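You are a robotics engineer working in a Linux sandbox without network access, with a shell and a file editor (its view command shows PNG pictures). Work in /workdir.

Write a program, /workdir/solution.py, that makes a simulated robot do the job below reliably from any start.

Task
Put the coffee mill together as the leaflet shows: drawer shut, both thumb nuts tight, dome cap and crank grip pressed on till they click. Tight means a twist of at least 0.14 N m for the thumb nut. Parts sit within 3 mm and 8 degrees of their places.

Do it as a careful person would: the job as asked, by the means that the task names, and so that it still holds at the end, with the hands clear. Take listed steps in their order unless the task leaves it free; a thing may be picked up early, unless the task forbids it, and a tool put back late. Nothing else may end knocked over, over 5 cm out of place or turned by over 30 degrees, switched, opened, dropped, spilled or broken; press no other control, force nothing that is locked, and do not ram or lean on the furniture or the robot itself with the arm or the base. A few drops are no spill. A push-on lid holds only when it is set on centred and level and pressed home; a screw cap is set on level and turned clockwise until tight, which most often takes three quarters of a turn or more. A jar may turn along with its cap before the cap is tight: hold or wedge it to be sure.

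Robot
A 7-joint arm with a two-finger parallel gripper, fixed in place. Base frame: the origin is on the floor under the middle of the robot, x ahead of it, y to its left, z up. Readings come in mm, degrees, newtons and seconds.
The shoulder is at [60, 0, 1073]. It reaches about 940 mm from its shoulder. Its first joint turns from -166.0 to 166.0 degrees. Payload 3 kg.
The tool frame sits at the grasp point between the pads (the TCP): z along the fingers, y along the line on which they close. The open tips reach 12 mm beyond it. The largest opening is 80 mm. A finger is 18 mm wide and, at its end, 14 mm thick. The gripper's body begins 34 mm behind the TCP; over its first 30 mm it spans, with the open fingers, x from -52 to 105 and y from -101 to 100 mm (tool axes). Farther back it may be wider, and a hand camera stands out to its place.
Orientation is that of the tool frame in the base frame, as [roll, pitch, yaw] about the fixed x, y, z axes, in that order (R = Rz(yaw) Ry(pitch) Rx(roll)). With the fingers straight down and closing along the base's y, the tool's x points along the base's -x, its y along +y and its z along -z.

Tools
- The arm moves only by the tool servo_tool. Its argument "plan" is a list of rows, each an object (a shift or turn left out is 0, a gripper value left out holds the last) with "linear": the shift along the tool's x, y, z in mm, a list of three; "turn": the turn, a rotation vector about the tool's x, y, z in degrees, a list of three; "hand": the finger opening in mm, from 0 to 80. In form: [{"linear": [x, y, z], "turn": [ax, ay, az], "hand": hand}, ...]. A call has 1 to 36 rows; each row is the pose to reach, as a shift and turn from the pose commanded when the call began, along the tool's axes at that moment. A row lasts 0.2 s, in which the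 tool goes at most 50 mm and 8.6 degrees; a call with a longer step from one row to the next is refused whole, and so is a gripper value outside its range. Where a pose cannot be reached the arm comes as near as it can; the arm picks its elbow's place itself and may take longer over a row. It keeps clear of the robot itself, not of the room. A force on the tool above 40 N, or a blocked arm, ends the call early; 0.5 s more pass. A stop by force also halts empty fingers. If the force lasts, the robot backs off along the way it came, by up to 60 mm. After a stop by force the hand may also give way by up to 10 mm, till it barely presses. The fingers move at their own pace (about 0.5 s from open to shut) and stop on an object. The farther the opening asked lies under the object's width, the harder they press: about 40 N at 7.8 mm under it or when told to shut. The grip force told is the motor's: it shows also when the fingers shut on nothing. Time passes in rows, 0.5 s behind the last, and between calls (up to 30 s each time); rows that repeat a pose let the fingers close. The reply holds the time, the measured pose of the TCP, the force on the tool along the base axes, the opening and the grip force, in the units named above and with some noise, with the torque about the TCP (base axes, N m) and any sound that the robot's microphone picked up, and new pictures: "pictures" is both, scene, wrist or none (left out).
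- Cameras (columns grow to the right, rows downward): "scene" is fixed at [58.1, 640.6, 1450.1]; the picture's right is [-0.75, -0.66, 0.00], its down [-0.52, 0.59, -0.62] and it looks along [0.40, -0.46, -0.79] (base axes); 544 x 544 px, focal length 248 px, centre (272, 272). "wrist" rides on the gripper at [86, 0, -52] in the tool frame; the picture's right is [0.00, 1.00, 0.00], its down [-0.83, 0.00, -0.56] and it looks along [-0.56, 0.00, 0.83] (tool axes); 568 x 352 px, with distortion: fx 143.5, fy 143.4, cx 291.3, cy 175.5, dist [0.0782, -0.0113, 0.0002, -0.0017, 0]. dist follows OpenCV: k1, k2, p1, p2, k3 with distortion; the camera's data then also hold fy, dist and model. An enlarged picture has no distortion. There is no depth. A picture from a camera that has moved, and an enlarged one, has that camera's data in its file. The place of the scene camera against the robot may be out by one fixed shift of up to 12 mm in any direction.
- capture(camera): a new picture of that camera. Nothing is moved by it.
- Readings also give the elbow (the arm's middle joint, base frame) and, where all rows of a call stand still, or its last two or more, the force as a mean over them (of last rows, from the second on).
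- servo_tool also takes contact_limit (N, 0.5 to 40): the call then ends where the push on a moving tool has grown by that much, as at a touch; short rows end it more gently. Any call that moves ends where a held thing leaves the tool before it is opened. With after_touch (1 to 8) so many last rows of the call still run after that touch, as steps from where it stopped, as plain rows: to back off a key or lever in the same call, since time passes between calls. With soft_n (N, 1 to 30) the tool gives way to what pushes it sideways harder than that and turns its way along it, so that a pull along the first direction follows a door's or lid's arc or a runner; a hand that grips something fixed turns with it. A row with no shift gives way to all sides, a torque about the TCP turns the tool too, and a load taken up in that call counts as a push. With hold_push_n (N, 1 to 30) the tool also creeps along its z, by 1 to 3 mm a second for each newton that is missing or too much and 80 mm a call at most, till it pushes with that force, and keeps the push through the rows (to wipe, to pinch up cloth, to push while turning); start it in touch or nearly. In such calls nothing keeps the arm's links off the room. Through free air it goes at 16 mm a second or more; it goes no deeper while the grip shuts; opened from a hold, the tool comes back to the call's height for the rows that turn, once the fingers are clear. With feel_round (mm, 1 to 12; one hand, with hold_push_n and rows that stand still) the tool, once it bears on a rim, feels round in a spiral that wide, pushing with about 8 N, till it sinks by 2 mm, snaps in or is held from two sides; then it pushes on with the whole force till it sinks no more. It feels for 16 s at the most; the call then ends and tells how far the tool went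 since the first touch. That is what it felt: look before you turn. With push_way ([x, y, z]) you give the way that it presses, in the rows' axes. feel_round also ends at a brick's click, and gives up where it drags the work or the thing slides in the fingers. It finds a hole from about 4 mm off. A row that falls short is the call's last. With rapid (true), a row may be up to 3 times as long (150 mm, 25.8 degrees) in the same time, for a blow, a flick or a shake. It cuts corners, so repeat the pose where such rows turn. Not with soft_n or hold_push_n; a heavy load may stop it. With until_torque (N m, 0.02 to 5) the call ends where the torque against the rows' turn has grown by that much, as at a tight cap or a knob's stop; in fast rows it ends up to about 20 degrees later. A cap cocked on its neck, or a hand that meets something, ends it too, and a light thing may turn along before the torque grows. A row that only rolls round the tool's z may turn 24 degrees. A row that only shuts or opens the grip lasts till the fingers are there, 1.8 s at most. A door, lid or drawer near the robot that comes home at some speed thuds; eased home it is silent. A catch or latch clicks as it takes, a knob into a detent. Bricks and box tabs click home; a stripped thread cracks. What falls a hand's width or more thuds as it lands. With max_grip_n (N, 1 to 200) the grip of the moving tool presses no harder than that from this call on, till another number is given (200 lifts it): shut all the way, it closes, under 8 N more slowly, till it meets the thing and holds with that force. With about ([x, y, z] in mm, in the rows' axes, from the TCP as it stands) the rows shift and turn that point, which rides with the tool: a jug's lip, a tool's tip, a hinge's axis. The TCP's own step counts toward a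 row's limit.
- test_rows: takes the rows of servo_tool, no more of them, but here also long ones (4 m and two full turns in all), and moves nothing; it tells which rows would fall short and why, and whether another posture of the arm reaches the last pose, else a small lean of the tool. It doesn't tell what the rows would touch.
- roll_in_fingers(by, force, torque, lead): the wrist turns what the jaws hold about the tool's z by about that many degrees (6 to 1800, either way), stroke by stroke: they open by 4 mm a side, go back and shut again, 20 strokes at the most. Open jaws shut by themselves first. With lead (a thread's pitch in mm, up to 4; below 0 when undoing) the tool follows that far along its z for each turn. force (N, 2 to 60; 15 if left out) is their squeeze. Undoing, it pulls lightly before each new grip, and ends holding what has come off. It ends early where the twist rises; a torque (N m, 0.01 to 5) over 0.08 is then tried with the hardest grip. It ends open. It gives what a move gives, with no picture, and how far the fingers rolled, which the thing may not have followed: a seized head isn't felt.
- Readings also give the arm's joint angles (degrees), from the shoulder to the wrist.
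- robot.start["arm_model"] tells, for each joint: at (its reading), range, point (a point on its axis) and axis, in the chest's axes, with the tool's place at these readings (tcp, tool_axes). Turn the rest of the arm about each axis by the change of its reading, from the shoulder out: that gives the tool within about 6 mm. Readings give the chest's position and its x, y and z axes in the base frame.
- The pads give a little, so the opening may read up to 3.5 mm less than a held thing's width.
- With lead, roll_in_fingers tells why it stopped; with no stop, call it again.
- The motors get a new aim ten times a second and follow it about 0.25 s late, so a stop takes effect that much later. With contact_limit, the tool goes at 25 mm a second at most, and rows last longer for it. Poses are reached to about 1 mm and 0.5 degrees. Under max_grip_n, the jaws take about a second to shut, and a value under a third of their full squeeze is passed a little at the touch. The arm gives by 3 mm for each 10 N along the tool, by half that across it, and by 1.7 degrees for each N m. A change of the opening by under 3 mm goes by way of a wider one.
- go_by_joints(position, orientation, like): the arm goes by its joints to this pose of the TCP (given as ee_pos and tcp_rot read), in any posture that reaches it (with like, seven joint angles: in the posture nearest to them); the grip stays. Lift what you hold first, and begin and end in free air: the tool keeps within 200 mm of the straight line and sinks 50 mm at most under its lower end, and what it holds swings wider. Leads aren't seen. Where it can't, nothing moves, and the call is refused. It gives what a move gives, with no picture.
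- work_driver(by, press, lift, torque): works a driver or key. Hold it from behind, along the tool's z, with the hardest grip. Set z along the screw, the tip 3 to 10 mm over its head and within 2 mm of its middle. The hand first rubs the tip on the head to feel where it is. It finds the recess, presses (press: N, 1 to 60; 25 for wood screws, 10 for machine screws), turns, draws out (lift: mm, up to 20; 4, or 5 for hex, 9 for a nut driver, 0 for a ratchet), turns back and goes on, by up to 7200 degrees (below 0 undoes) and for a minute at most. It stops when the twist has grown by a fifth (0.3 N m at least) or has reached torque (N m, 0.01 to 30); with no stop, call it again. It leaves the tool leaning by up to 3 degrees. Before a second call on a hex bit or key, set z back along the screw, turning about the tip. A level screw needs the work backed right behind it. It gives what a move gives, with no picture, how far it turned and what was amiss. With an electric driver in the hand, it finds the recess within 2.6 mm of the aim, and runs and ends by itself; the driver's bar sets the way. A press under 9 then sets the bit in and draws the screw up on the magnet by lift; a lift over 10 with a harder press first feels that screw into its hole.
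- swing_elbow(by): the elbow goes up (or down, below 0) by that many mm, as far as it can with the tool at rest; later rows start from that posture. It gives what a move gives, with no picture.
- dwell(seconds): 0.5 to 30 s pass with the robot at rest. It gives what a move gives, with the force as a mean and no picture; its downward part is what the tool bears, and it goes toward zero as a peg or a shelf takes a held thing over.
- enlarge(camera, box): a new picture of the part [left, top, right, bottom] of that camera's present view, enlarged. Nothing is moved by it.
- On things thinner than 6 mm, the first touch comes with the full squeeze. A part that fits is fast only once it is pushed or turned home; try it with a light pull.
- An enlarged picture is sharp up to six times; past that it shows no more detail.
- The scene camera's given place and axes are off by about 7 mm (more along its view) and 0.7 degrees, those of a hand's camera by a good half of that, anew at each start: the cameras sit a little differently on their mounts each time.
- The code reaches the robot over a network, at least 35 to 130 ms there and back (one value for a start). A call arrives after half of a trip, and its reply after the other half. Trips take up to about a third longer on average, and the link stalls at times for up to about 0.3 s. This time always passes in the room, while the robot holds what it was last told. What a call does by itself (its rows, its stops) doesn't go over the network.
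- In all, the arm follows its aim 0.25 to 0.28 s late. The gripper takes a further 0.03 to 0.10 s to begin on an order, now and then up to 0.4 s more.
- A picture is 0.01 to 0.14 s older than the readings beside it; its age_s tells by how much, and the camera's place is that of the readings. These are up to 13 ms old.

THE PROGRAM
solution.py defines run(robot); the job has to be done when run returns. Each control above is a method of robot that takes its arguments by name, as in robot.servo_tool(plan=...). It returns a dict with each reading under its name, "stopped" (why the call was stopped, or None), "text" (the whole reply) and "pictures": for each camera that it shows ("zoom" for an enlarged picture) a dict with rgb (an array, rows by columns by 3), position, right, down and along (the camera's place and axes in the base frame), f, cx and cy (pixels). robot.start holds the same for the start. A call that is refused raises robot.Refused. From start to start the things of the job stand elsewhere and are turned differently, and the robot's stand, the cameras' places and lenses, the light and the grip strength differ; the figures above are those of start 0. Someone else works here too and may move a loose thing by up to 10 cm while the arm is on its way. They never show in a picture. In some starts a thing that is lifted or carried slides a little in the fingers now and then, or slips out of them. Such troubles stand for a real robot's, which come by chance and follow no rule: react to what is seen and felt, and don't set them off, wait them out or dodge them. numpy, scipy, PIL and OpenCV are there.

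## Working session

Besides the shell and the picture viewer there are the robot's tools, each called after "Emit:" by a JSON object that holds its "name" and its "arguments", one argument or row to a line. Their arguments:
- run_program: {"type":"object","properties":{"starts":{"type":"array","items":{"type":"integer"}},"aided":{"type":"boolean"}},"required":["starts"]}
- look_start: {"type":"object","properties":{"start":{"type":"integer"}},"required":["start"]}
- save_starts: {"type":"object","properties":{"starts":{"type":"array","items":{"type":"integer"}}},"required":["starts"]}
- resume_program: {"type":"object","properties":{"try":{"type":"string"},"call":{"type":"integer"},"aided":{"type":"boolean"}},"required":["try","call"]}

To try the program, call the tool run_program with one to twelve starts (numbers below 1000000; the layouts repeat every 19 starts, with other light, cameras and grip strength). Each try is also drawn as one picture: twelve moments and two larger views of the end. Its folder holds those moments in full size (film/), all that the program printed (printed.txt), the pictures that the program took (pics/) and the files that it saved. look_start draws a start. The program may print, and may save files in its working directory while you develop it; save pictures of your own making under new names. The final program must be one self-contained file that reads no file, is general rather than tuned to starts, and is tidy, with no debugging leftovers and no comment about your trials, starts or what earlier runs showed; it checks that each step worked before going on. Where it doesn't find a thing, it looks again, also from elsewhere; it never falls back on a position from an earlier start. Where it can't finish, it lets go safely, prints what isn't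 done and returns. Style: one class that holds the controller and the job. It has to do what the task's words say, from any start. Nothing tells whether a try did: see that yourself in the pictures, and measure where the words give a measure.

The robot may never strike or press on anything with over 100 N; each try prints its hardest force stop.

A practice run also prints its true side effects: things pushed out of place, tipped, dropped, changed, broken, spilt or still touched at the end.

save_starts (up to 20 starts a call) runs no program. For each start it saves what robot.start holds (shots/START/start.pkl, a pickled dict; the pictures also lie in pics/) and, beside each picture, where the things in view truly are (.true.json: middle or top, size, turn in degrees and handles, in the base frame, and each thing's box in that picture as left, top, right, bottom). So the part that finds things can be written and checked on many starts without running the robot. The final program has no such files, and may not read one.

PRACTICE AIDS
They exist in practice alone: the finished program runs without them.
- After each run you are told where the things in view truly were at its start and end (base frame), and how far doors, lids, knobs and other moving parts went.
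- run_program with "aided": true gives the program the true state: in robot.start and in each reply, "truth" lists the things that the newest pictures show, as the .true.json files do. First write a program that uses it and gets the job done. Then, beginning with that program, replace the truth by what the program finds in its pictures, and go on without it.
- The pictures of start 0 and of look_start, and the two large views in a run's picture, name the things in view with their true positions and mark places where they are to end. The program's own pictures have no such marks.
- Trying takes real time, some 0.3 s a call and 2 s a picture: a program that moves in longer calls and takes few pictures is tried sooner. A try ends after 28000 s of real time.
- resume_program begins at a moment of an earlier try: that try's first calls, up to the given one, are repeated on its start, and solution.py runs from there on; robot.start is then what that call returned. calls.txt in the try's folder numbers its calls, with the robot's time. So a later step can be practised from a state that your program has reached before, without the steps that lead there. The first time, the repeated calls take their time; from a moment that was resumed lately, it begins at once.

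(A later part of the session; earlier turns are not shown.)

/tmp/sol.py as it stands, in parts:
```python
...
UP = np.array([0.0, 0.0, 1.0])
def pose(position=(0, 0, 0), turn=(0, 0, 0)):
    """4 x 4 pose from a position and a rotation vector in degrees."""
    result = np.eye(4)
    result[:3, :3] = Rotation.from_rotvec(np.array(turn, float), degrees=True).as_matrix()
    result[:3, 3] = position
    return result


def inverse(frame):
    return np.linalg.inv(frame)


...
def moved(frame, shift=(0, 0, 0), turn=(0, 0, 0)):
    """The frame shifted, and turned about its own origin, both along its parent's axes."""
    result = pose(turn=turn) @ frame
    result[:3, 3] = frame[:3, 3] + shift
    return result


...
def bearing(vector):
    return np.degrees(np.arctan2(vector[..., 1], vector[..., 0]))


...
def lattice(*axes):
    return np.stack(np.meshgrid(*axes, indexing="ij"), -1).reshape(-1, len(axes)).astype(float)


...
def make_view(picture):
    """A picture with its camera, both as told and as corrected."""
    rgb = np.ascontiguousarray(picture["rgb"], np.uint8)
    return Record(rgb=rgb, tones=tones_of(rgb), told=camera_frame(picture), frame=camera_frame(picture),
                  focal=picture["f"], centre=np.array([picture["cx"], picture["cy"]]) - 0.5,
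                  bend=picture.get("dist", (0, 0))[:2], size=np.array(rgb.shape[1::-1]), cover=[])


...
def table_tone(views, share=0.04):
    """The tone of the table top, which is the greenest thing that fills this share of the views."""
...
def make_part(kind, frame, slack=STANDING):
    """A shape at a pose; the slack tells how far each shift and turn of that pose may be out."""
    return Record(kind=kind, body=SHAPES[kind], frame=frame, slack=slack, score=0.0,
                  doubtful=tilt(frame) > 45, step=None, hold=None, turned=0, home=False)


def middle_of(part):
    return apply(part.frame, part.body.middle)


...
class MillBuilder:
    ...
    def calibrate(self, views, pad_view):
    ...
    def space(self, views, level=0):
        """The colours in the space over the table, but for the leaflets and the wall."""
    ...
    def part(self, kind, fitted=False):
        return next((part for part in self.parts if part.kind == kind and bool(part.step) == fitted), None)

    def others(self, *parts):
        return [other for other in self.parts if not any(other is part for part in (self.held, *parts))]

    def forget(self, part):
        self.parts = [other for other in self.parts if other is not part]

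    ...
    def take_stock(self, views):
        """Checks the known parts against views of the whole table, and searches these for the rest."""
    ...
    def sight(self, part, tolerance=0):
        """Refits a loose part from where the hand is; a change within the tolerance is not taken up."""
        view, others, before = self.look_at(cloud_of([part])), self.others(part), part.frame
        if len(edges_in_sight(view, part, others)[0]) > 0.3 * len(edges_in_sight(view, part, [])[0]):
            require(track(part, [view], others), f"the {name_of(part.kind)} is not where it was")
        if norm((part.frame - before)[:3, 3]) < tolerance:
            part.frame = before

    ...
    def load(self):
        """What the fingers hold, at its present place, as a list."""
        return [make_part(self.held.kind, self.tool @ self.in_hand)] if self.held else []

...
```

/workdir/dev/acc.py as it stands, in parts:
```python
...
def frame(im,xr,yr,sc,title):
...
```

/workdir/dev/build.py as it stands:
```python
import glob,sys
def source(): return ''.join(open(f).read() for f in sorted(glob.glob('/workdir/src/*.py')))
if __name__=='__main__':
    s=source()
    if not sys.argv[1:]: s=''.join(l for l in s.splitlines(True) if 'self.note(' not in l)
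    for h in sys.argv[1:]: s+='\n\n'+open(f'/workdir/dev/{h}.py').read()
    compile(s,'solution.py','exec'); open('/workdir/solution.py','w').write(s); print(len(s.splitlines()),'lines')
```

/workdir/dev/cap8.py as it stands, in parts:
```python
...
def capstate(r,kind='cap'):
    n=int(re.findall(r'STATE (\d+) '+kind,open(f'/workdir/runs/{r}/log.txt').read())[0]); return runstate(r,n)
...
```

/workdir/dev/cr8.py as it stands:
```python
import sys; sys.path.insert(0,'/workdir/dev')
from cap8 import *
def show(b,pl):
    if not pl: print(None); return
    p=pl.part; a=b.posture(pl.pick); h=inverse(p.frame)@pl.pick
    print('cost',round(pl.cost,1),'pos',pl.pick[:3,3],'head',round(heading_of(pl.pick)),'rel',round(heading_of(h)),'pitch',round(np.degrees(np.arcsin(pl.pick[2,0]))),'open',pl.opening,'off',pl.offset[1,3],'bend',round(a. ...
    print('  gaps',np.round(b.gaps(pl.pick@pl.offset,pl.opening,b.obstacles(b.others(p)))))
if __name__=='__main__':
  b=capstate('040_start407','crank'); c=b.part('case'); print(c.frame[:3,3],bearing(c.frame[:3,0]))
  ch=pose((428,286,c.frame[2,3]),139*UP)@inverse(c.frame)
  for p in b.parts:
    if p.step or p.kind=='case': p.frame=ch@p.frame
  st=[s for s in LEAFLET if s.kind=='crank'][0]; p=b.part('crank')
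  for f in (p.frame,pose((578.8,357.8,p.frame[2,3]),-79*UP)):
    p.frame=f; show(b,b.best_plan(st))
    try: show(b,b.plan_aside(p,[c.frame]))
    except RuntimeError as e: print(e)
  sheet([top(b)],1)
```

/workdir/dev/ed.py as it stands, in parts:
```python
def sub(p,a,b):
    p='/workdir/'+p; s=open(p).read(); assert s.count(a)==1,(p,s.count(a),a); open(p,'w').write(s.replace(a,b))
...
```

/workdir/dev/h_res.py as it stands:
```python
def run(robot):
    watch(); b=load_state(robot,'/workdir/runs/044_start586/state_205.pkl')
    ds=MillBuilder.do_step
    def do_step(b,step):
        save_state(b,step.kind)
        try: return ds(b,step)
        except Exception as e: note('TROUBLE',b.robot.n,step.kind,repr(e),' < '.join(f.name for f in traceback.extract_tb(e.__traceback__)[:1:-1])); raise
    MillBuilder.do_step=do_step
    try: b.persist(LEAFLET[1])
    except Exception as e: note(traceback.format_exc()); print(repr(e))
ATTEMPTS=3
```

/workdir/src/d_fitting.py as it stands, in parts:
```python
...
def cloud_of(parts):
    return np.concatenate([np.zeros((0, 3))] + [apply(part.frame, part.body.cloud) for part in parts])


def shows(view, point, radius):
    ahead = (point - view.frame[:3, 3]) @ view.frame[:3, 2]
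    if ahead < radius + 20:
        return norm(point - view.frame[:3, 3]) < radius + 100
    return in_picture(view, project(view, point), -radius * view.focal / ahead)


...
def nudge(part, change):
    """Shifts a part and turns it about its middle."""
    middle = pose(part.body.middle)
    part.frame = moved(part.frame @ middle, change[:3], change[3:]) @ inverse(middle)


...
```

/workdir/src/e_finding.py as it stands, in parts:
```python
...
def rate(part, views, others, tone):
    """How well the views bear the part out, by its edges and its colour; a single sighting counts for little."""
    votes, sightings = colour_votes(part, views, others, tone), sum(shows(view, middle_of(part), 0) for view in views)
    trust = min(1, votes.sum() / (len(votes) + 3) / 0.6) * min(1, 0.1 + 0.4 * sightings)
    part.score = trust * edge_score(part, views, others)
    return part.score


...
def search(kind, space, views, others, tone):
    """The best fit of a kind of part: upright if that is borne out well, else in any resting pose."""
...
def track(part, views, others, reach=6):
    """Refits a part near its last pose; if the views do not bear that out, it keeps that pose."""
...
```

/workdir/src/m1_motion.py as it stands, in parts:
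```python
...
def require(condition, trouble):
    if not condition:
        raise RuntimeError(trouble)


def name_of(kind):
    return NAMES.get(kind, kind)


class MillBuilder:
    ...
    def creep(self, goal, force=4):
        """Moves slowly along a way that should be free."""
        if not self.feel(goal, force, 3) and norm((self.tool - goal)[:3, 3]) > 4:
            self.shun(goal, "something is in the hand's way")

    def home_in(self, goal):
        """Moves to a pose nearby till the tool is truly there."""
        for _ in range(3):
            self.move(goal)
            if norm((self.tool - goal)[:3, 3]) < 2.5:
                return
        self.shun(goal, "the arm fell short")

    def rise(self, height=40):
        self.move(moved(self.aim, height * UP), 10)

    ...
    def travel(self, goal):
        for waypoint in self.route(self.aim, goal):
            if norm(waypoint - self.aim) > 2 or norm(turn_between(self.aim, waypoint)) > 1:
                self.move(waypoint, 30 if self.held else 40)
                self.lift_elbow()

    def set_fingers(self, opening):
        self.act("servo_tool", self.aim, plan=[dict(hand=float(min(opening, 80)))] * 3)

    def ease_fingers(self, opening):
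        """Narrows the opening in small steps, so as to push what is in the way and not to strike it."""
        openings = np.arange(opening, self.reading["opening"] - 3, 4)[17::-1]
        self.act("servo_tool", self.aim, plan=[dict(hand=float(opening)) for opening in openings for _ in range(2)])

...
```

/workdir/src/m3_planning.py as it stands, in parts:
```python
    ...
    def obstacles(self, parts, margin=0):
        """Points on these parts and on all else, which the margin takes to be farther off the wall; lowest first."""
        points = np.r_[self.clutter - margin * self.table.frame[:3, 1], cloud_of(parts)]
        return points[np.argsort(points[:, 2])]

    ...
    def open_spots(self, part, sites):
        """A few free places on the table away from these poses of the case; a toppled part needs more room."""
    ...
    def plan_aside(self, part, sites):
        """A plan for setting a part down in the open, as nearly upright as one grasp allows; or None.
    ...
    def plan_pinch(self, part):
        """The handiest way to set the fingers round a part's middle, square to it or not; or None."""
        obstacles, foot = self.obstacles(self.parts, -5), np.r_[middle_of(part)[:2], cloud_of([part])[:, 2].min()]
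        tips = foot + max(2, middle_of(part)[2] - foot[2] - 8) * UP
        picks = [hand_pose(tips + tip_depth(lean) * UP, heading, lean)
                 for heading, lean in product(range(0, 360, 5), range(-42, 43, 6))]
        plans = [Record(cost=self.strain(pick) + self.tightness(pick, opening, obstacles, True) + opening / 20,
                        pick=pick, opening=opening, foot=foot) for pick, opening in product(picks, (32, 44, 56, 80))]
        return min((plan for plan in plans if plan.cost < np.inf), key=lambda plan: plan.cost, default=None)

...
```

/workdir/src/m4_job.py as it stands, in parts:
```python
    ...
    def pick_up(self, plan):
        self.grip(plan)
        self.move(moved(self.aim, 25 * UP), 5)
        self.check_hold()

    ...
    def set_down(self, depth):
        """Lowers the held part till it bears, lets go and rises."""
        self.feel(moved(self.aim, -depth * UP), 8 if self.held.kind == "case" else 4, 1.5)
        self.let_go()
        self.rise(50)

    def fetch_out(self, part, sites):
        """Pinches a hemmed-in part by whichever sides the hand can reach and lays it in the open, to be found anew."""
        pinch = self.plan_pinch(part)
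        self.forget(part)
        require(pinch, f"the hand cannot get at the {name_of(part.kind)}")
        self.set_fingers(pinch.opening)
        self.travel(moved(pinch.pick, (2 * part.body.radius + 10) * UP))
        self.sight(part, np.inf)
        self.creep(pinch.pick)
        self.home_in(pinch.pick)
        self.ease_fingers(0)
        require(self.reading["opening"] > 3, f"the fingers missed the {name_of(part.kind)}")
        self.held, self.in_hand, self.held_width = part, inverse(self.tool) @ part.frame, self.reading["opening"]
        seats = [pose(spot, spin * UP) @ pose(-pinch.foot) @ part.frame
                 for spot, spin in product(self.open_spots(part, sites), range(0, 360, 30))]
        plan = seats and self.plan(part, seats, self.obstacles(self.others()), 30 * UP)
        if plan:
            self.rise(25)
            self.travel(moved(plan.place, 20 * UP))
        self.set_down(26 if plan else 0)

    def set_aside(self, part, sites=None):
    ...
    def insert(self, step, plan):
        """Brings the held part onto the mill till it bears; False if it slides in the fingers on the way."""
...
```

```bash
cd /workdir; python3 - <<'E'
import cv2,glob,numpy as np,json
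calls=[int(l.split()[0]) for l in open('runs/047_start765/calls.txt') if 'enlarge' in l]
fs=sorted(glob.glob('runs/047_start765/pics/*_zoom.png'),key=lambda f:int(f.split('/')[-1].split('_')[0]))
print(len(calls),len(fs)); m=dict(zip(calls,fs))
ims=[]
for n in (99,105,112,115,185,186,192,193,200,205,212,215,216,218,223):
    if n in m:
        im=cv2.resize(cv2.imread(m[n]),(400,248)); cv2.putText(im,str(n),(5,25),0,0.9,(0,255,255),2); ims.append(im)
        j=json.load(open(m[n][:-3]+'json')); print(n,m[n],j.get('position'),j.get('along'))
while len(ims)%4: ims.append(ims[0]*0)
cv2.imwrite('/tmp/s765.png',np.vstack([np.hstack(ims[i:i+4]) for i in range(0,len(ims),4)]))
print(j)
E
```

```text
581 581
99 runs/047_start765/pics/112_zoom.png [516.1, 351.2, 925.3] [0.49, -0.2857, -0.8236]
105 runs/047_start765/pics/120_zoom.png [315.6, 286.0, 876.1] [0.0315, 0.4737, -0.8802]
112 runs/047_start765/pics/128_zoom.png [312.5, 285.1, 863.1] [0.0279, 0.4746, -0.8798]
115 runs/047_start765/pics/131_zoom.png [503.9, 311.9, 883.8] [-0.4048, 0.2421, -0.8818]
185 runs/047_start765/pics/207_zoom.png [513.6, 310.9, 884.1] [-0.3962, 0.2546, -0.8821]
186 runs/047_start765/pics/208_zoom.png [513.6, 311.0, 884.2] [-0.3966, 0.2548, -0.8819]
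192 runs/047_start765/pics/214_zoom.png [522.5, 307.9, 866.6] [-0.5511, 0.3485, -0.7582]
193 runs/047_start765/pics/215_zoom.png [522.5, 307.9, 866.6] [-0.5512, 0.3487, -0.758]
200 runs/047_start765/pics/223_zoom.png [372.4, 378.4, 847.2] [-0.783, -0.1367, -0.6067]
205 runs/047_start765/pics/229_zoom.png [369.9, 378.4, 866.7] [-0.555, -0.0955, -0.8263]
212 runs/047_start765/pics/236_zoom.png [363.3, 376.2, 851.8] [-0.5563, -0.0901, -0.8261]
215 runs/047_start765/pics/240_zoom.png [521.1, 311.8, 874.0] [-0.4721, 0.3049, -0.8272]
216 runs/047_start765/pics/241_zoom.png [521.0, 311.8, 874.0] [-0.4719, 0.3048, -0.8273]
218 runs/047_start765/pics/243_zoom.png [526.7, 304.5, 844.9] [-0.4671, 0.3025, -0.8308]
223 runs/047_start765/pics/248_zoom.png [529.3, 304.7, 863.8] [-0.5442, 0.3598, -0.7578]
{'position': [529.3, 304.7, 863.8], 'right': [-0.5512, -0.8343, -0.0003], 'down': [-0.6323, 0.4177, 0.6525], 'along': [-0.5442, 0.3598, -0.7578], 'f': 154.8, 'cx': 285.9, 'cy': 175.0, 'age_s': 0.043}
```

View /tmp/s765.png

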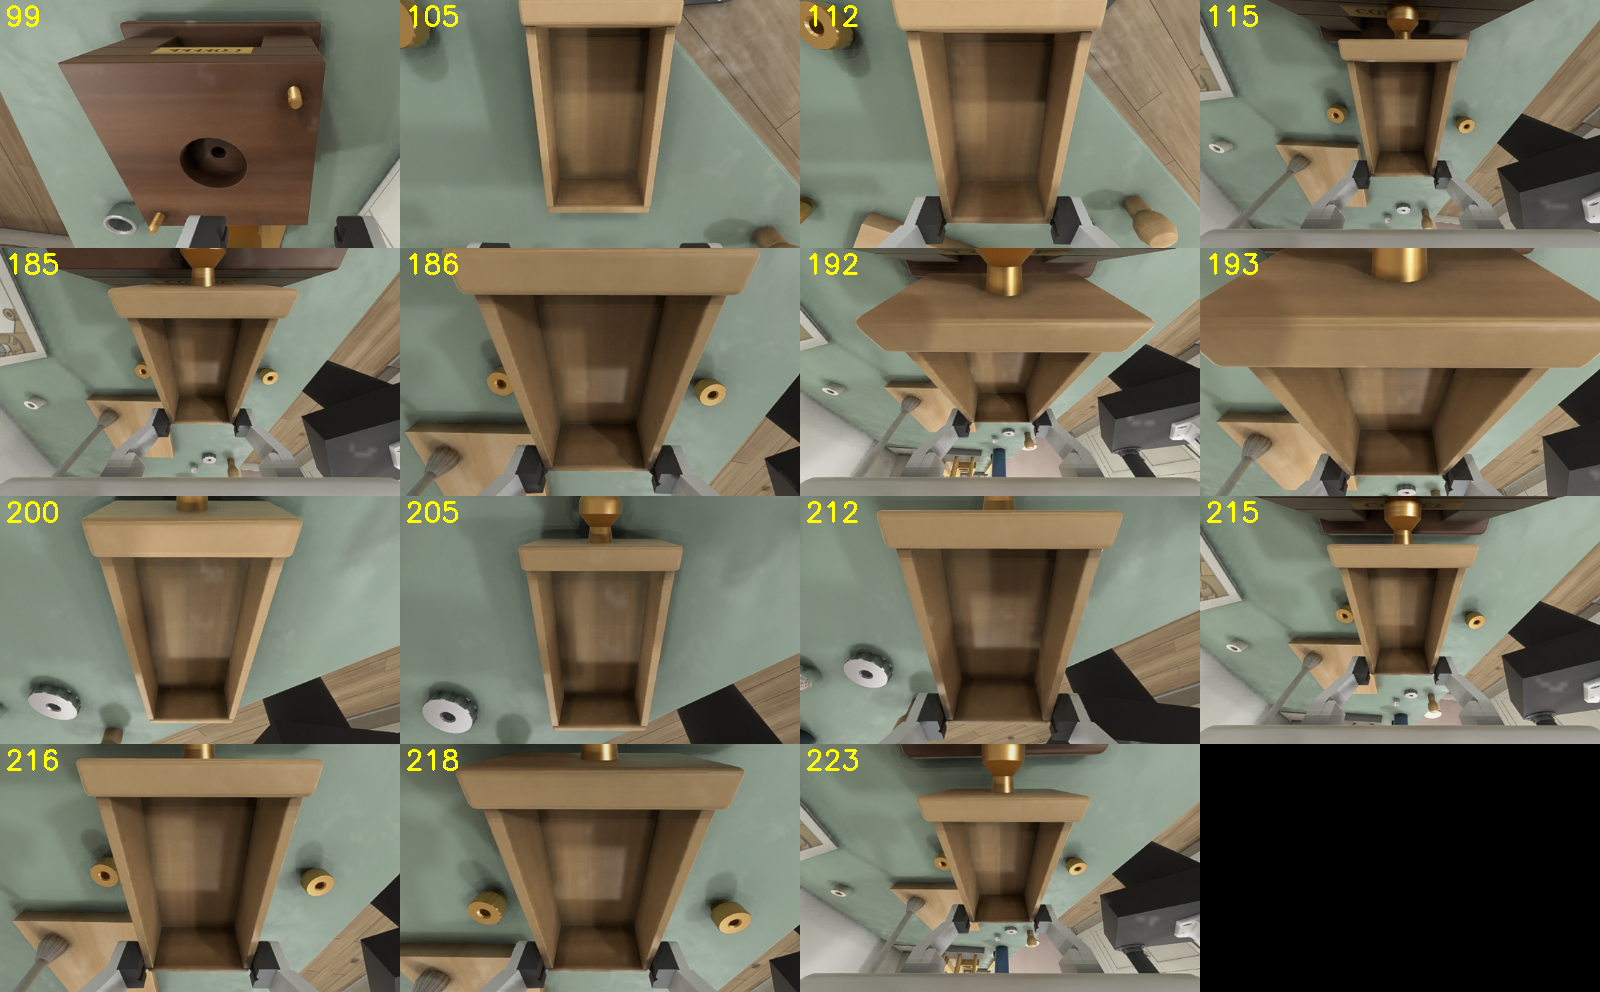

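```bash
cd /workdir; export OMP_NUM_THREADS=1 OPENBLAS_NUM_THREADS=1; sed -n 95,208p src/e_finding.py; cat dev/cap8.py | head -30; cat > /tmp/r765.py <<'E'
import sys; sys.path.insert(0,'/workdir/dev')
from cr8 import *
import json,glob
def views_of(run):
    calls=[int(l.split()[0]) for l in open(f'/workdir/runs/{run}/calls.txt') if 'enlarge' in l]
    fs=sorted(glob.glob(f'/workdir/runs/{run}/pics/*_zoom.png'),key=lambda f:int(f.split('/')[-1].split('_')[0]))
    return dict(zip(calls,fs))
def view_of(b,f,op=80):
    j=json.load(open(f[:-3]+'json')); j['rgb']=cv2.imread(f)[...,::-1]; v=make_view(j); v.frame=v.told@b.mount_error
    tool=v.told@inverse(b.mount); v.cover=[make_part('finger',tool@pose(turn=(0,0,s))@pose((0,op/2,0))) for s in (0,180)]; return v
def first(run):
    b=capstate('044_start586','stock'); b.parts=[]; b.mount_error=np.eye(4); m=views_of(run)
    L=[l.split() for l in open(f'/workdir/runs/{run}/calls.txt')]; end=next(int(x[0]) for x,y in zip(L,L[1:]) if float(y[1])-float(x[1])>15)
    ns=[n for n in m if n<=end]; fo={n:json.load(open(m[n][:-3]+'json'))['f'] for n in ns}; pad=max(ns,key=fo.get)
    views=[view_of(b,m[n]) for n in ns if n!=pad]; b.calibrate(views,view_of(b,m[pad],0)); return b,views,m
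if __name__=='__main__':
    t=time.time(); b,views,m=first('047_start765'); b.take_stock(views); print(time.time()-t)
    for p in b.parts: print(p.kind,middle_of(p),round(bearing(p.frame[:3,0])),round(p.score,2))
    b.robot=None
    pickle.dump((b.mount_error,[(p.kind,p.frame) for p in b.parts],b.tone,b.table),open('/tmp/b765.pkl','wb'))
    d=b.part('drawer'); o=b.others(d); print(d.body.low,d.body.high)
    for turn in (0,180):
        g=make_part('drawer',d.frame@pose(turn=turn*UP)); track(g,views,o); print(turn,middle_of(g),g.score,rate(g,views,o,b.tone))
        for n in (105,108,112):
            if n in m: h=make_part('drawer',g.frame); track(h,[view_of(b,m[n],62)],o); print('  close',n,h.score,middle_of(h))
E
timeout 300 python3 /tmp/r765.py
```

```text
        peaks = (scores == ndimage.maximum_filter(scores, 3, mode="wrap")) & (scores > 0.02)
        for turn, x, y in np.argwhere(peaks)[np.argsort(-scores[peaks])[:100]]:
            frame = space.frame @ pose((x * CELL, y * CELL, height)) @ turns[turn] @ tip @ pose(-body.middle)
            guesses.append((scores[turn, x, y], frame))
    return [frame for _, frame in sorted(guesses, key=lambda guess: -guess[0])]


def overlaps(part, others):
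    """Whether a good share of the part would lie inside one of the others."""
    points = apply(part.frame, part.body.skin[::3, 0] - 1.5 * part.body.skin[::3, 1])
    return any((depth_in(other.body.solids, apply(inverse(other.frame), points)) > 0).mean() > 0.25 for other in others
               if norm(middle_of(other) - middle_of(part)) < other.body.radius + part.body.radius)


def is_borne(part, floor, others):
    """Whether the part's foot is on the table or over another part."""
    points = cloud_of([part])
    foot = points[points[:, 2] < points[:, 2].min() + 1].mean(0)
    return foot[2] < floor + 3 or any((np.abs(apply(inverse(other.frame), foot) - other.body.middle)
                                       < other.body.high - other.body.middle)[:2].all() for other in others)


def best_fits(guesses, tries, floor, views, others, tone):
    """Tries guessed parts against the edges in the views; gives the fitted ones that can rest so, the best first."""
    parts = []
    for part in guesses:
        alike = sum(norm(middle_of(part) - middle_of(other)) < 0.6 * part.body.radius for other in parts)
        if alike < max(4, tries // 8) and is_borne(part, floor, others) and not overlaps(part, others):
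            parts.append(part)
        if len(parts) == tries:
            break
    if parts and parts[0].slack == STANDING:
        span = np.arange(-6, 6.1, 1.2)
        changes = lattice(span, span, [0], [0], [0], [0] if parts[0].body.round else (-3, -1.5, 0, 1.5, 3))
        parts = sorted(parts, key=lambda part: -slide(part, views, others, changes))[:6]
    for part in parts:
        fit([(part, views)], (4, 3, 2) * (part.slack == FREE) + (1.5, 1, 0.6, 0.4), others)
        rate(part, views, others, tone)
    return sorted((part for part in parts if is_borne(part, floor + 2, others) and not overlaps(part, others)),
                  key=lambda part: -part.score)


def best_turned(part, views, others, tone):
    """Tells apart the quarter turns of a part that cover nearly the same space."""
    twins = [make_part(part.kind, part.frame, part.slack) for _ in range(4 if part.kind in ("case", "hopper") else 2)]
    for index, twin in enumerate(twins):
        nudge(twin, np.r_[0, 0, 0, part.frame[:3, 2] * index * 360 / len(twins)])
        fit([(twin, views)], (2, 1, 0.6, 0.4), others)
        rate(twin, views, others, tone)
    if part.kind == "case":
        return max(twins, key=lambda twin: (colour_votes(twin, views, others, tone, "brass") - 0.25).sum())
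    return max(twins, key=lambda twin: twin.score)


def grounded(body, tip):
    """The pose of a body that is tipped in this way and touches the level zero."""
    return pose(-apply(tip, body.skin[:, 0])[:, 2].min() * UP) @ tip


def resting_tips(kind):
    """The ways other than upright in which a part can lie on a flat top or lean on an edge."""
    body = SHAPES[kind]
    ways = unit(lattice(*[np.arange(-12, 13)] * 3))
    ways = thin(ways[norm(ways, axis=1) > 0], 0.06)
    if body.round:
        ways = revolve(1.0, 0.0, np.radians(np.arange(-90, 91, 2)))[:, [0, 2, 1]]
    heights = ((body.skin[:, 0].mean(0) - body.cloud) @ ways.T).max(0)
    stable = [way for way, height in zip(ways, heights) if way[2] < 0.9 and height <= heights[ways @ way > 0.99].min()]
    tips = [pose(turn=turn_onto(way, UP) if way[2] > -0.999 else (0, 180, 0)) for way in stable
            if way[2] > -0.9 or kind not in REVERSIBLE]
    return tips + [pose(turn=(0, lean, 0)) for lean in range(15, 80 if kind == "spindle" else 40, 12) if body.round]


def levels_over(floor, parts):
    """The heights over the table at which a small part can come to rest."""
    tops = dict(block=14, hopper=4, drawer=4, case=80)
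    return {0} | {round(part.frame[2, 3] - floor + tops[part.kind]) for part in parts if part.kind in tops}


def rolled_over(part, level, slack):
    """A round part standing and in each of its lying poses, with its widest section over the same spot."""
    radii, heights = part.body.solids[0].corners.T
    waist = heights[radii > 0.97 * radii.max()].mean() * UP
    for tip in [np.eye(4)] + [tip for tip in resting_tips(part.kind) if tilt(tip) > 78]:
        for yaw in steps(0, 360, min(30, 400 / part.body.radius) if 5 < tilt(tip) < 175 else 360):
            frame = pose(turn=yaw * UP) @ grounded(part.body, tip)
            yield make_part(part.kind, pose((*apply(part.frame - frame, waist)[:2], level)) @ frame, slack)


def likeliest(fits):
    """The best of several fits, if there is any; one that rests squarely on a flat top counts for more."""
    return max(fits, key=lambda part: part.score * (1.12 if part.slack == STANDING else 1), default=None)


def search(kind, space, views, others, tone):
    """The best fit of a kind of part: upright if that is borne out well, else in any resting pose."""
    floor, small = space.frame[2, 3], SHAPES[kind].round
    levels = levels_over(floor, others)
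    frames = colour_guesses(kind, space, [np.eye(4)], [5] if kind == "spindle" else levels if small else [0])
    fits = best_fits([make_part(kind, frame) for frame in frames], 50 if small else 16, floor, views, others, tone)
    if fits and not small:
        fits = [best_turned(fits[0], views, others, tone)]
    if not (fits and fits[0].score > SURE) and kind not in ("case", "block"):
        frames = colour_guesses(kind, space, [np.eye(4)] + resting_tips(kind), levels)
        fits += best_fits([make_part(kind, frame, FREE) for frame in frames], 50, floor, views, others, tone)
        for part in sorted(fits, key=lambda part: -part.score)[:1]:
            if small:
                rolled = rolled_over(part, cloud_of([part])[:, 2].min(), FREE)
                fits += best_fits(rolled, 500, floor, views, others, tone)
            else:
                fits.append(best_turned(part, views, others, tone))
    return likeliest(fits)


import sys,re; sys.path.insert(0,'/workdir/dev')
from top import *
def capstate(r,kind='cap'):
    n=int(re.findall(r'STATE (\d+) '+kind,open(f'/workdir/runs/{r}/log.txt').read())[0]); return runstate(r,n)
if __name__=='__main__':
  for r in sys.argv[1:]:
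    b=capstate(r); p=b.part('cap'); T=inverse(b.table.frame); c=apply(T,middle_of(p)); C=apply(T,b.clutter)-c*(1,1,0); C=C[(C[:,0]>0)&(C[:,0]<150)]
    print(r,'wall',b.table.high[1]-c[1],'leaflet x',C[:,0].min(),'foot y',C[:,1].min(),'block',apply(T@b.part('block').frame,[[85,60,0],[-85,60,0],[85,-60,0],[-85,-60,0]])[:,:2].ravel()-np.tile(c[:2],4))
    print([(z,round(C[np.abs(C[:,2]-z)<6,1].min())) for z in (10,50,100,150,200,250)])
    ob=b.obstacles(b.others(p)); picks=grasps(p,True); picks=picks[np.isfinite(b.strain(picks))]; res=[]
    for pk in picks:
        for op,off in ((25.8,0),(80,27.1),(80,-27.1)):
            t=pk@pose((0,off,0)); g=b.gaps(t,op,ob)
            if g.min()>-9 and off: g=np.min([g]+[b.gaps(t,o,ob) for o in (21,40,60)],0)
            res.append((g.min(),g.argmin(),(g<0).sum(),round(wrap(heading_of(T@pk))),round(np.degrees(np.arcsin(pk[2,0]))),off,round((T@pk)[2,3],1)))
    res.sort(key=lambda x:(-round(x[0],1),x[2]))
    for x in res[:8]: print(np.round(x,1))
40.601728439331055
case [611.45 333.01 787.99] 39 0.5
hopper [714.42 174.74 770.15] 49 0.71
block [407.72 523.5  747.68] 146 0.73
drawer [316.66 335.42 758.64] 177 0.39
crank [543.51 159.47 750.83] 152 0.53
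spindle [470.14 517.31 808.31] 135 0.53
grip [194.22 426.99 760.62] 134 0.68
wheel [238.79 464.4  745.46] 135 0.71
ring [492.19 259.38 751.6 ] 135 0.62
nut [401.04 275.23 750.05] 135 0.67
nut [498.9  409.9  750.13] 135 0.63
sleeve [552.54 613.4  747.05] 135 0.6
cap [221.21 521.83 749.49] 135 0.44
[-28.3  -55.85   0.  ] [28.3 56.  35.4]
0 [316.66 335.48 758.63] 0.38792478485733384 0.38792478485733384
  close 105 0.48621289718040417 [316.8  334.3  758.79]
  close 108 0.5023282261238011 [316.6  333.92 758.6 ]
  close 112 0.20769504500494568 [316.66 335.48 758.63]
180 [316.24 328.42 758.62] 0.3570047152146015 0.33212723146760703
  close 105 0.420757430495337 [316.04 322.15 758.78]
  close 108 0.4288251943576861 [315.89 322.26 758.63]
  close 112 0.184313237198555 [316.24 328.42 758.62]
```

```bash
cd /workdir; export OMP_NUM_THREADS=1 OPENBLAS_NUM_THREADS=1; grep -n "drawer" src/b_shapes.py; python3 - <<'E'
import sys; sys.path.insert(0,'dev')
from ed import *
sub('src/e_finding.py','''    """Tells apart the quarter turns of a part that cover nearly the same space."""
    twins = [make_part(part.kind, part.frame, part.slack) for _ in range(4 if part.kind in ("case", "hopper") else 2)]
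    for index, twin in enumerate(twins):
        nudge(twin, np.r_[0, 0, 0, part.frame[:3, 2] * index * 360 / len(twins)])
''','''    """Tells apart the quarter turns of a part that cover nearly the same space, with or without a knob."""
    pivots = part.body.middle + lattice([0], (0, 8, 10, 12) if part.kind == "drawer" else [0], [0])
    turns = [pose(pivot, turn * UP) @ pose(-pivot)
             for pivot, turn in product(pivots, (90, 180, 270) if part.kind in ("case", "hopper") else [180])]
    twins = [make_part(part.kind, part.frame @ turn, part.slack) for turn in [np.eye(4)] + turns]
    for twin in twins:
''')
sub('src/m3_planning.py','''        obstacles, foot = self.obstacles(self.parts, -5), np.r_[middle_of(part)[:2], cloud_of([part])[:, 2].min()]
        tips = foot + max(2, middle_of(part)[2] - foot[2] - 8) * UP
''','''        obstacles, tips = self.obstacles(self.parts, -5), np.maximum(foot_of(part) + 2 * UP, middle_of(part) - 8 * UP)
''')
sub('src/m3_planning.py','pick=pick, opening=opening, foot=foot) for','pick=pick, opening=opening) for')
sub('src/d_fitting.py','''def shows(view''','''def foot_of(part):
    return np.r_[middle_of(part)[:2], cloud_of([part])[:, 2].min()]


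def shows(view''')
s=open('src/m4_job.py').read()
a=s.index('    def fetch_out'); z=s.index('        self.travel(moved(plan.place, 20 * UP))\n        self.set_down(26)\n')
s=s[:a]+'''    def pinch(self, part):
        """Grips a hemmed-in part by whichever sides the hand can reach."""
        plan = self.plan_pinch(part)
        self.forget(part)
        require(plan, f"the hand cannot get at the {name_of(part.kind)}")
        self.set_fingers(plan.opening)
        self.travel(moved(plan.pick, (2 * part.body.radius + 10) * UP))
        self.sight(part, np.inf)
        self.creep(plan.pick)
        self.home_in(plan.pick)
        self.ease_fingers(0)
        require(self.reading["opening"] > 3, f"the fingers missed the {name_of(part.kind)}")
        self.held, self.in_hand, self.held_width = part, inverse(self.tool) @ part.frame, self.reading["opening"]
        self.rise(25)

    def lay_down(self, sites):
        """Lays the held part in the open just as it hangs, to be found anew."""
        part = self.held
        part.frame = self.tool @ self.in_hand
        seats = [pose(spot, spin * UP) @ pose(-foot_of(part)) @ part.frame
                 for spot, spin in product(self.open_spots(part, sites), range(0, 360, 30))]
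        plan = seats and self.plan(part, seats, self.obstacles(self.others()), 30 * UP)
        require(plan, f"there is no room to set the {name_of(part.kind)} down")
        self.travel(moved(plan.place, 30 * UP))
        self.set_down(60)
        self.forget(part)

    def set_aside(self, part, sites=None):
        """Puts a part down in the open, where it is out of the case's way and can be gripped afresh."""
        sites = sites or [self.part("case").frame]
        plan = self.plan_aside(part, sites)
        if plan and not self.held:
            self.pick_up(plan)
            plan = self.plan_aside(part, sites)
        if not plan:
            if not self.held:
                self.pinch(part)
            self.lay_down(sites)
            raise RuntimeError(f"the {name_of(part.kind)} had to be laid in the open first")
'''+s[z:]
open('src/m4_job.py','w').write(s)
E
python3 dev/build.py && python3 dev/tidy.py
cat > /tmp/e.py <<'E'
exec(open('/tmp/r765.py').read().split("if __name__")[0])
for run in sys.argv[1:]:
    t=time.time(); b,views,m=first('047_start'+run); b.tone=table_tone(views); sp=b.space(views); out=[]
    for k in ('case','hopper','block','drawer','crank'):
        p=search(k,sp,views,b.parts,b.tone); b.parts.append(p); out.append(f'{k} {np.rint(middle_of(p)[:2])} {bearing(p.frame[:3,0]):.0f} {p.score:.2f}')
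    print(run,*out,round(time.time()-t),flush=True)
E
timeout 170 python3 /tmp/e.py 765 771 776 769 768 760 & timeout 170 python3 /tmp/e.py 761 762 763 764 766 767; wait
```

```text
27:    drawer=shape(2, box((-27.9, 27.9), (-32, 56), (0, 31.9), "beech"),
53:KIT = ("case", "hopper", "block", "drawer", "crank", "spindle", "grip", "wheel", "ring", "nut", "nut", "sleeve", "cap")
58:HOLDS = dict(case=(40.4, [70.5]), drawer=(56.5, [22]), ring=(38, [13]), spindle=(7.8, [95, 45]), hopper=(58.5, [33]),
77:    leaflet_step("drawer", (0, -28, 16), (0, -88, 0)),
1998 lines
unused def __init__
unused globals {'_'}
undefined set()
unused attrs set()
classes ['MillBuilder']
765 case [611. 333.] 39 0.50 hopper [714. 175.] 49 0.71 block [408. 523.] 146 0.73 drawer [315. 315.] -4 0.61 crank [544. 159.] 152 0.53 30
761 case [540. 353.] -39 0.51 hopper [638. 194.] 125 0.67 block [453. 535.] -39 0.66 drawer [226. 360.] 37 0.57 crank [435. 198.] -120 0.57 33
762 case [616. 276.] -46 0.51 hopper [668.   9.] -2 0.68 block [469. 418.] 133 0.69 drawer [288. 301.] -160 0.54 crank [477. 218.] 134 0.50 39
771 case [437. 341.] -77 0.53 hopper [623. 276.] 138 0.72 block [343. 527.] 135 0.71 drawer [149. 567.] -16 0.58 crank [556. 125.] 18 0.62 43
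763 case [713. 431.] 110 0.48 hopper [840. 244.] -139 0.77 block [558. 562.] -51 0.77 drawer [450. 398.] -82 0.61 crank [673. 250.] 27 0.60 43
776 case [662. 283.] -63 0.51 hopper [781. 154.] 121 0.72 block [479. 468.] 140 0.70 drawer [281. 427.] -93 0.64 crank [683.  32.] -144 0.61 43
764 case [649. 373.] -48 0.51 hopper [794. 233.] -117 0.70 block [510. 490.] 144 0.75 drawer [460. 302.] -61 0.61 crank [557. 156.] 105 0.53 39
769 case [517. 429.] -60 0.49 hopper [645. 290.] 81 0.68 block [420. 613.] 145 0.73 drawer [306. 408.] -123 0.58 crank [444. 290.] 49 0.57 41
```

```bash
cd /workdir; cp solution.py dev/solution_049.py; sed -i 's/ATTEMPTS=3/ATTEMPTS=1/' dev/h_res.py; python3 dev/build.py h_log h_res
```

```text
2068 lines
```

Emit:
{"name": "resume_program", "arguments": {
  "try": "044_start586",
  "call": 205
}}

```text
start 586: the program ran to its end; ended at 310 s after 17 calls; force stops 0; side effects: none; picture: runs/048_start586/film.png
truly, at the start (base frame, mm): coffee mill case middle [662.0, 283.0, 787.0], turned -63.0 degrees; burr ring middle [611.0, 509.0, 750.0], turned -107.0 degrees; mill spindle middle [540.0, 455.0, 807.0], turned -41.0 degrees; bean hopper middle [781.0, 154.0, 769.0], turned 121.0 degrees; spindle sleeve middle [342.0, 327.0, 746.0], turned 56.0 degrees; setting wheel middle [474.0, 436.0, 758.0], turned -175.0 degrees; mill crank middle [683.0, 32.0, 750.0], turned -144.0 degrees; mill drawer middle [282.0, 427.0, 758.0], turned -93.0 degrees; thumb nut middle [464.0, 169.0, 749.0], turned -179.0 degrees; thumb nut middle [565.0, 165.0, 749.0], turned -60.0 degrees; dome cap middle [598.0, 426.0, 748.0], turned -48.0 degrees; crank grip middle [538.0, 616.0, 759.0], turned 44.0 degrees
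truly, at the end (base frame, mm): coffee mill case middle [583.0, 282.0, 787.0], turned -73.0 degrees; burr ring middle [306.0, 454.0, 759.0], turned 97.0 degrees; mill spindle middle [540.0, 455.0, 807.0], turned -41.0 degrees; bean hopper middle [781.0, 154.0, 769.0], turned 121.0 degrees; spindle sleeve middle [342.0, 327.0, 746.0], turned 56.0 degrees; mill crank middle [683.0, 32.0, 750.0], turned -144.0 degrees; mill drawer middle [557.0, 275.0, 774.0], turned -73.0 degrees; thumb nut middle [464.0, 169.0, 749.0], turned -179.0 degrees; thumb nut middle [565.0, 165.0, 749.0], turned -60.0 degrees; dome cap middle [598.0, 426.0, 748.0], turned -48.0 degrees; crank grip middle [538.0, 616.0, 759.0], turned 44.0 degrees; spoon pot middle [170.0, 516.0, 782.0], turned -45.0 degrees; parts block middle [479.0, 468.0, 747.0], turned -41.0 degrees; cup peg middle [209.0, 612.0, 787.0], turned -45.0 degrees; cup peg middle [251.0, 654.0, 787.0], turned -45.0 degrees; post knob middle [124.0, 576.0, 751.0], turned -45.0 degrees
Fitting the burr ring: the burr ring had to be laid in the open first.
RuntimeError('1 attempts failed')
```

```bash
cd /workdir; cut -c1-200 runs/048_start586/log.txt | sed -n 10,22p; python3 dev/build.py && python3 dev/tidy.py; cmp solution.py dev/solution_049.py; grep -n "note(\|pickle\|open(" solution.py
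```

```text
  214 servo_tool 4  290.40 [632.9, 525.5, 788.8] F [0.5, 0.4, -1.3] M 0.01 o 40.50 q 54 57 -14 80 7 28 22   
  215 servo_tool 6  292.50 [633.7, 525.3, 919.6] F [1.1, 0.2, -1.4] M -0.02 o 40.50 q 55 44 -15 83 5 38 22   
  216 servo_tool 5  294.10 [565.6, 460.4, 919.5] F [0.2, -0.1, -0.6] M 0.01 o 40.50 q 59 28 -17 110 2 27 24   
  217 servo_tool 22  299.10 [307.3, 440.1, 918.3] F [-0.8, -0.1, -1.2] M 0.01 o 40.50 q 27 11 30 130 14 48 -123   
  218 servo_tool 6  300.80 [305.4, 438.7, 793.1] F [0.2, -0.5, -1.1] M -0.01 o 40.50 q 31 28 25 131 8 32 -123   
  219 swing_elbow 0 {'by': 300} 302.00 [305.7, 439.0, 793.1] F [-0.7, 0.3, -1.5] M 0.01 o 40.50 q 49 26 9 130 23 34 -133   
  220 servo_tool 36 {'contact_limit': 4} 306.90 [307.7, 439.6, 764.3] F [0.8, 0.3, 0.5] M 0.02 o 40.60 q 48 30 9 128 23 31 -134 row 22: TOUCH; the commanded pose now lies on the row's line, as far alo
  221 servo_tool 3  308.30 [306.8, 438.9, 764.5] F [1.1, 0.6, 0.3] M -0.04 o 48.60 q 48 30 9 129 23 31 -134   
  222 servo_tool 7  310.30 [306.6, 439.9, 815.4] F [-0.2, -1.0, 0.3] M -0.03 o 48.50 q 48 23 10 130 21 36 -131   
TROUBLE 222 ring RuntimeError('the burr ring had to be laid in the open first') set_aside < put_on
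Traceback (most recent call last):
  File "solution.py", line 2066, in run
    try: b.persist(LEAFLET[1])
1998 lines
unused def __init__
unused globals {'_'}
undefined set()
unused attrs set()
classes ['MillBuilder']
```

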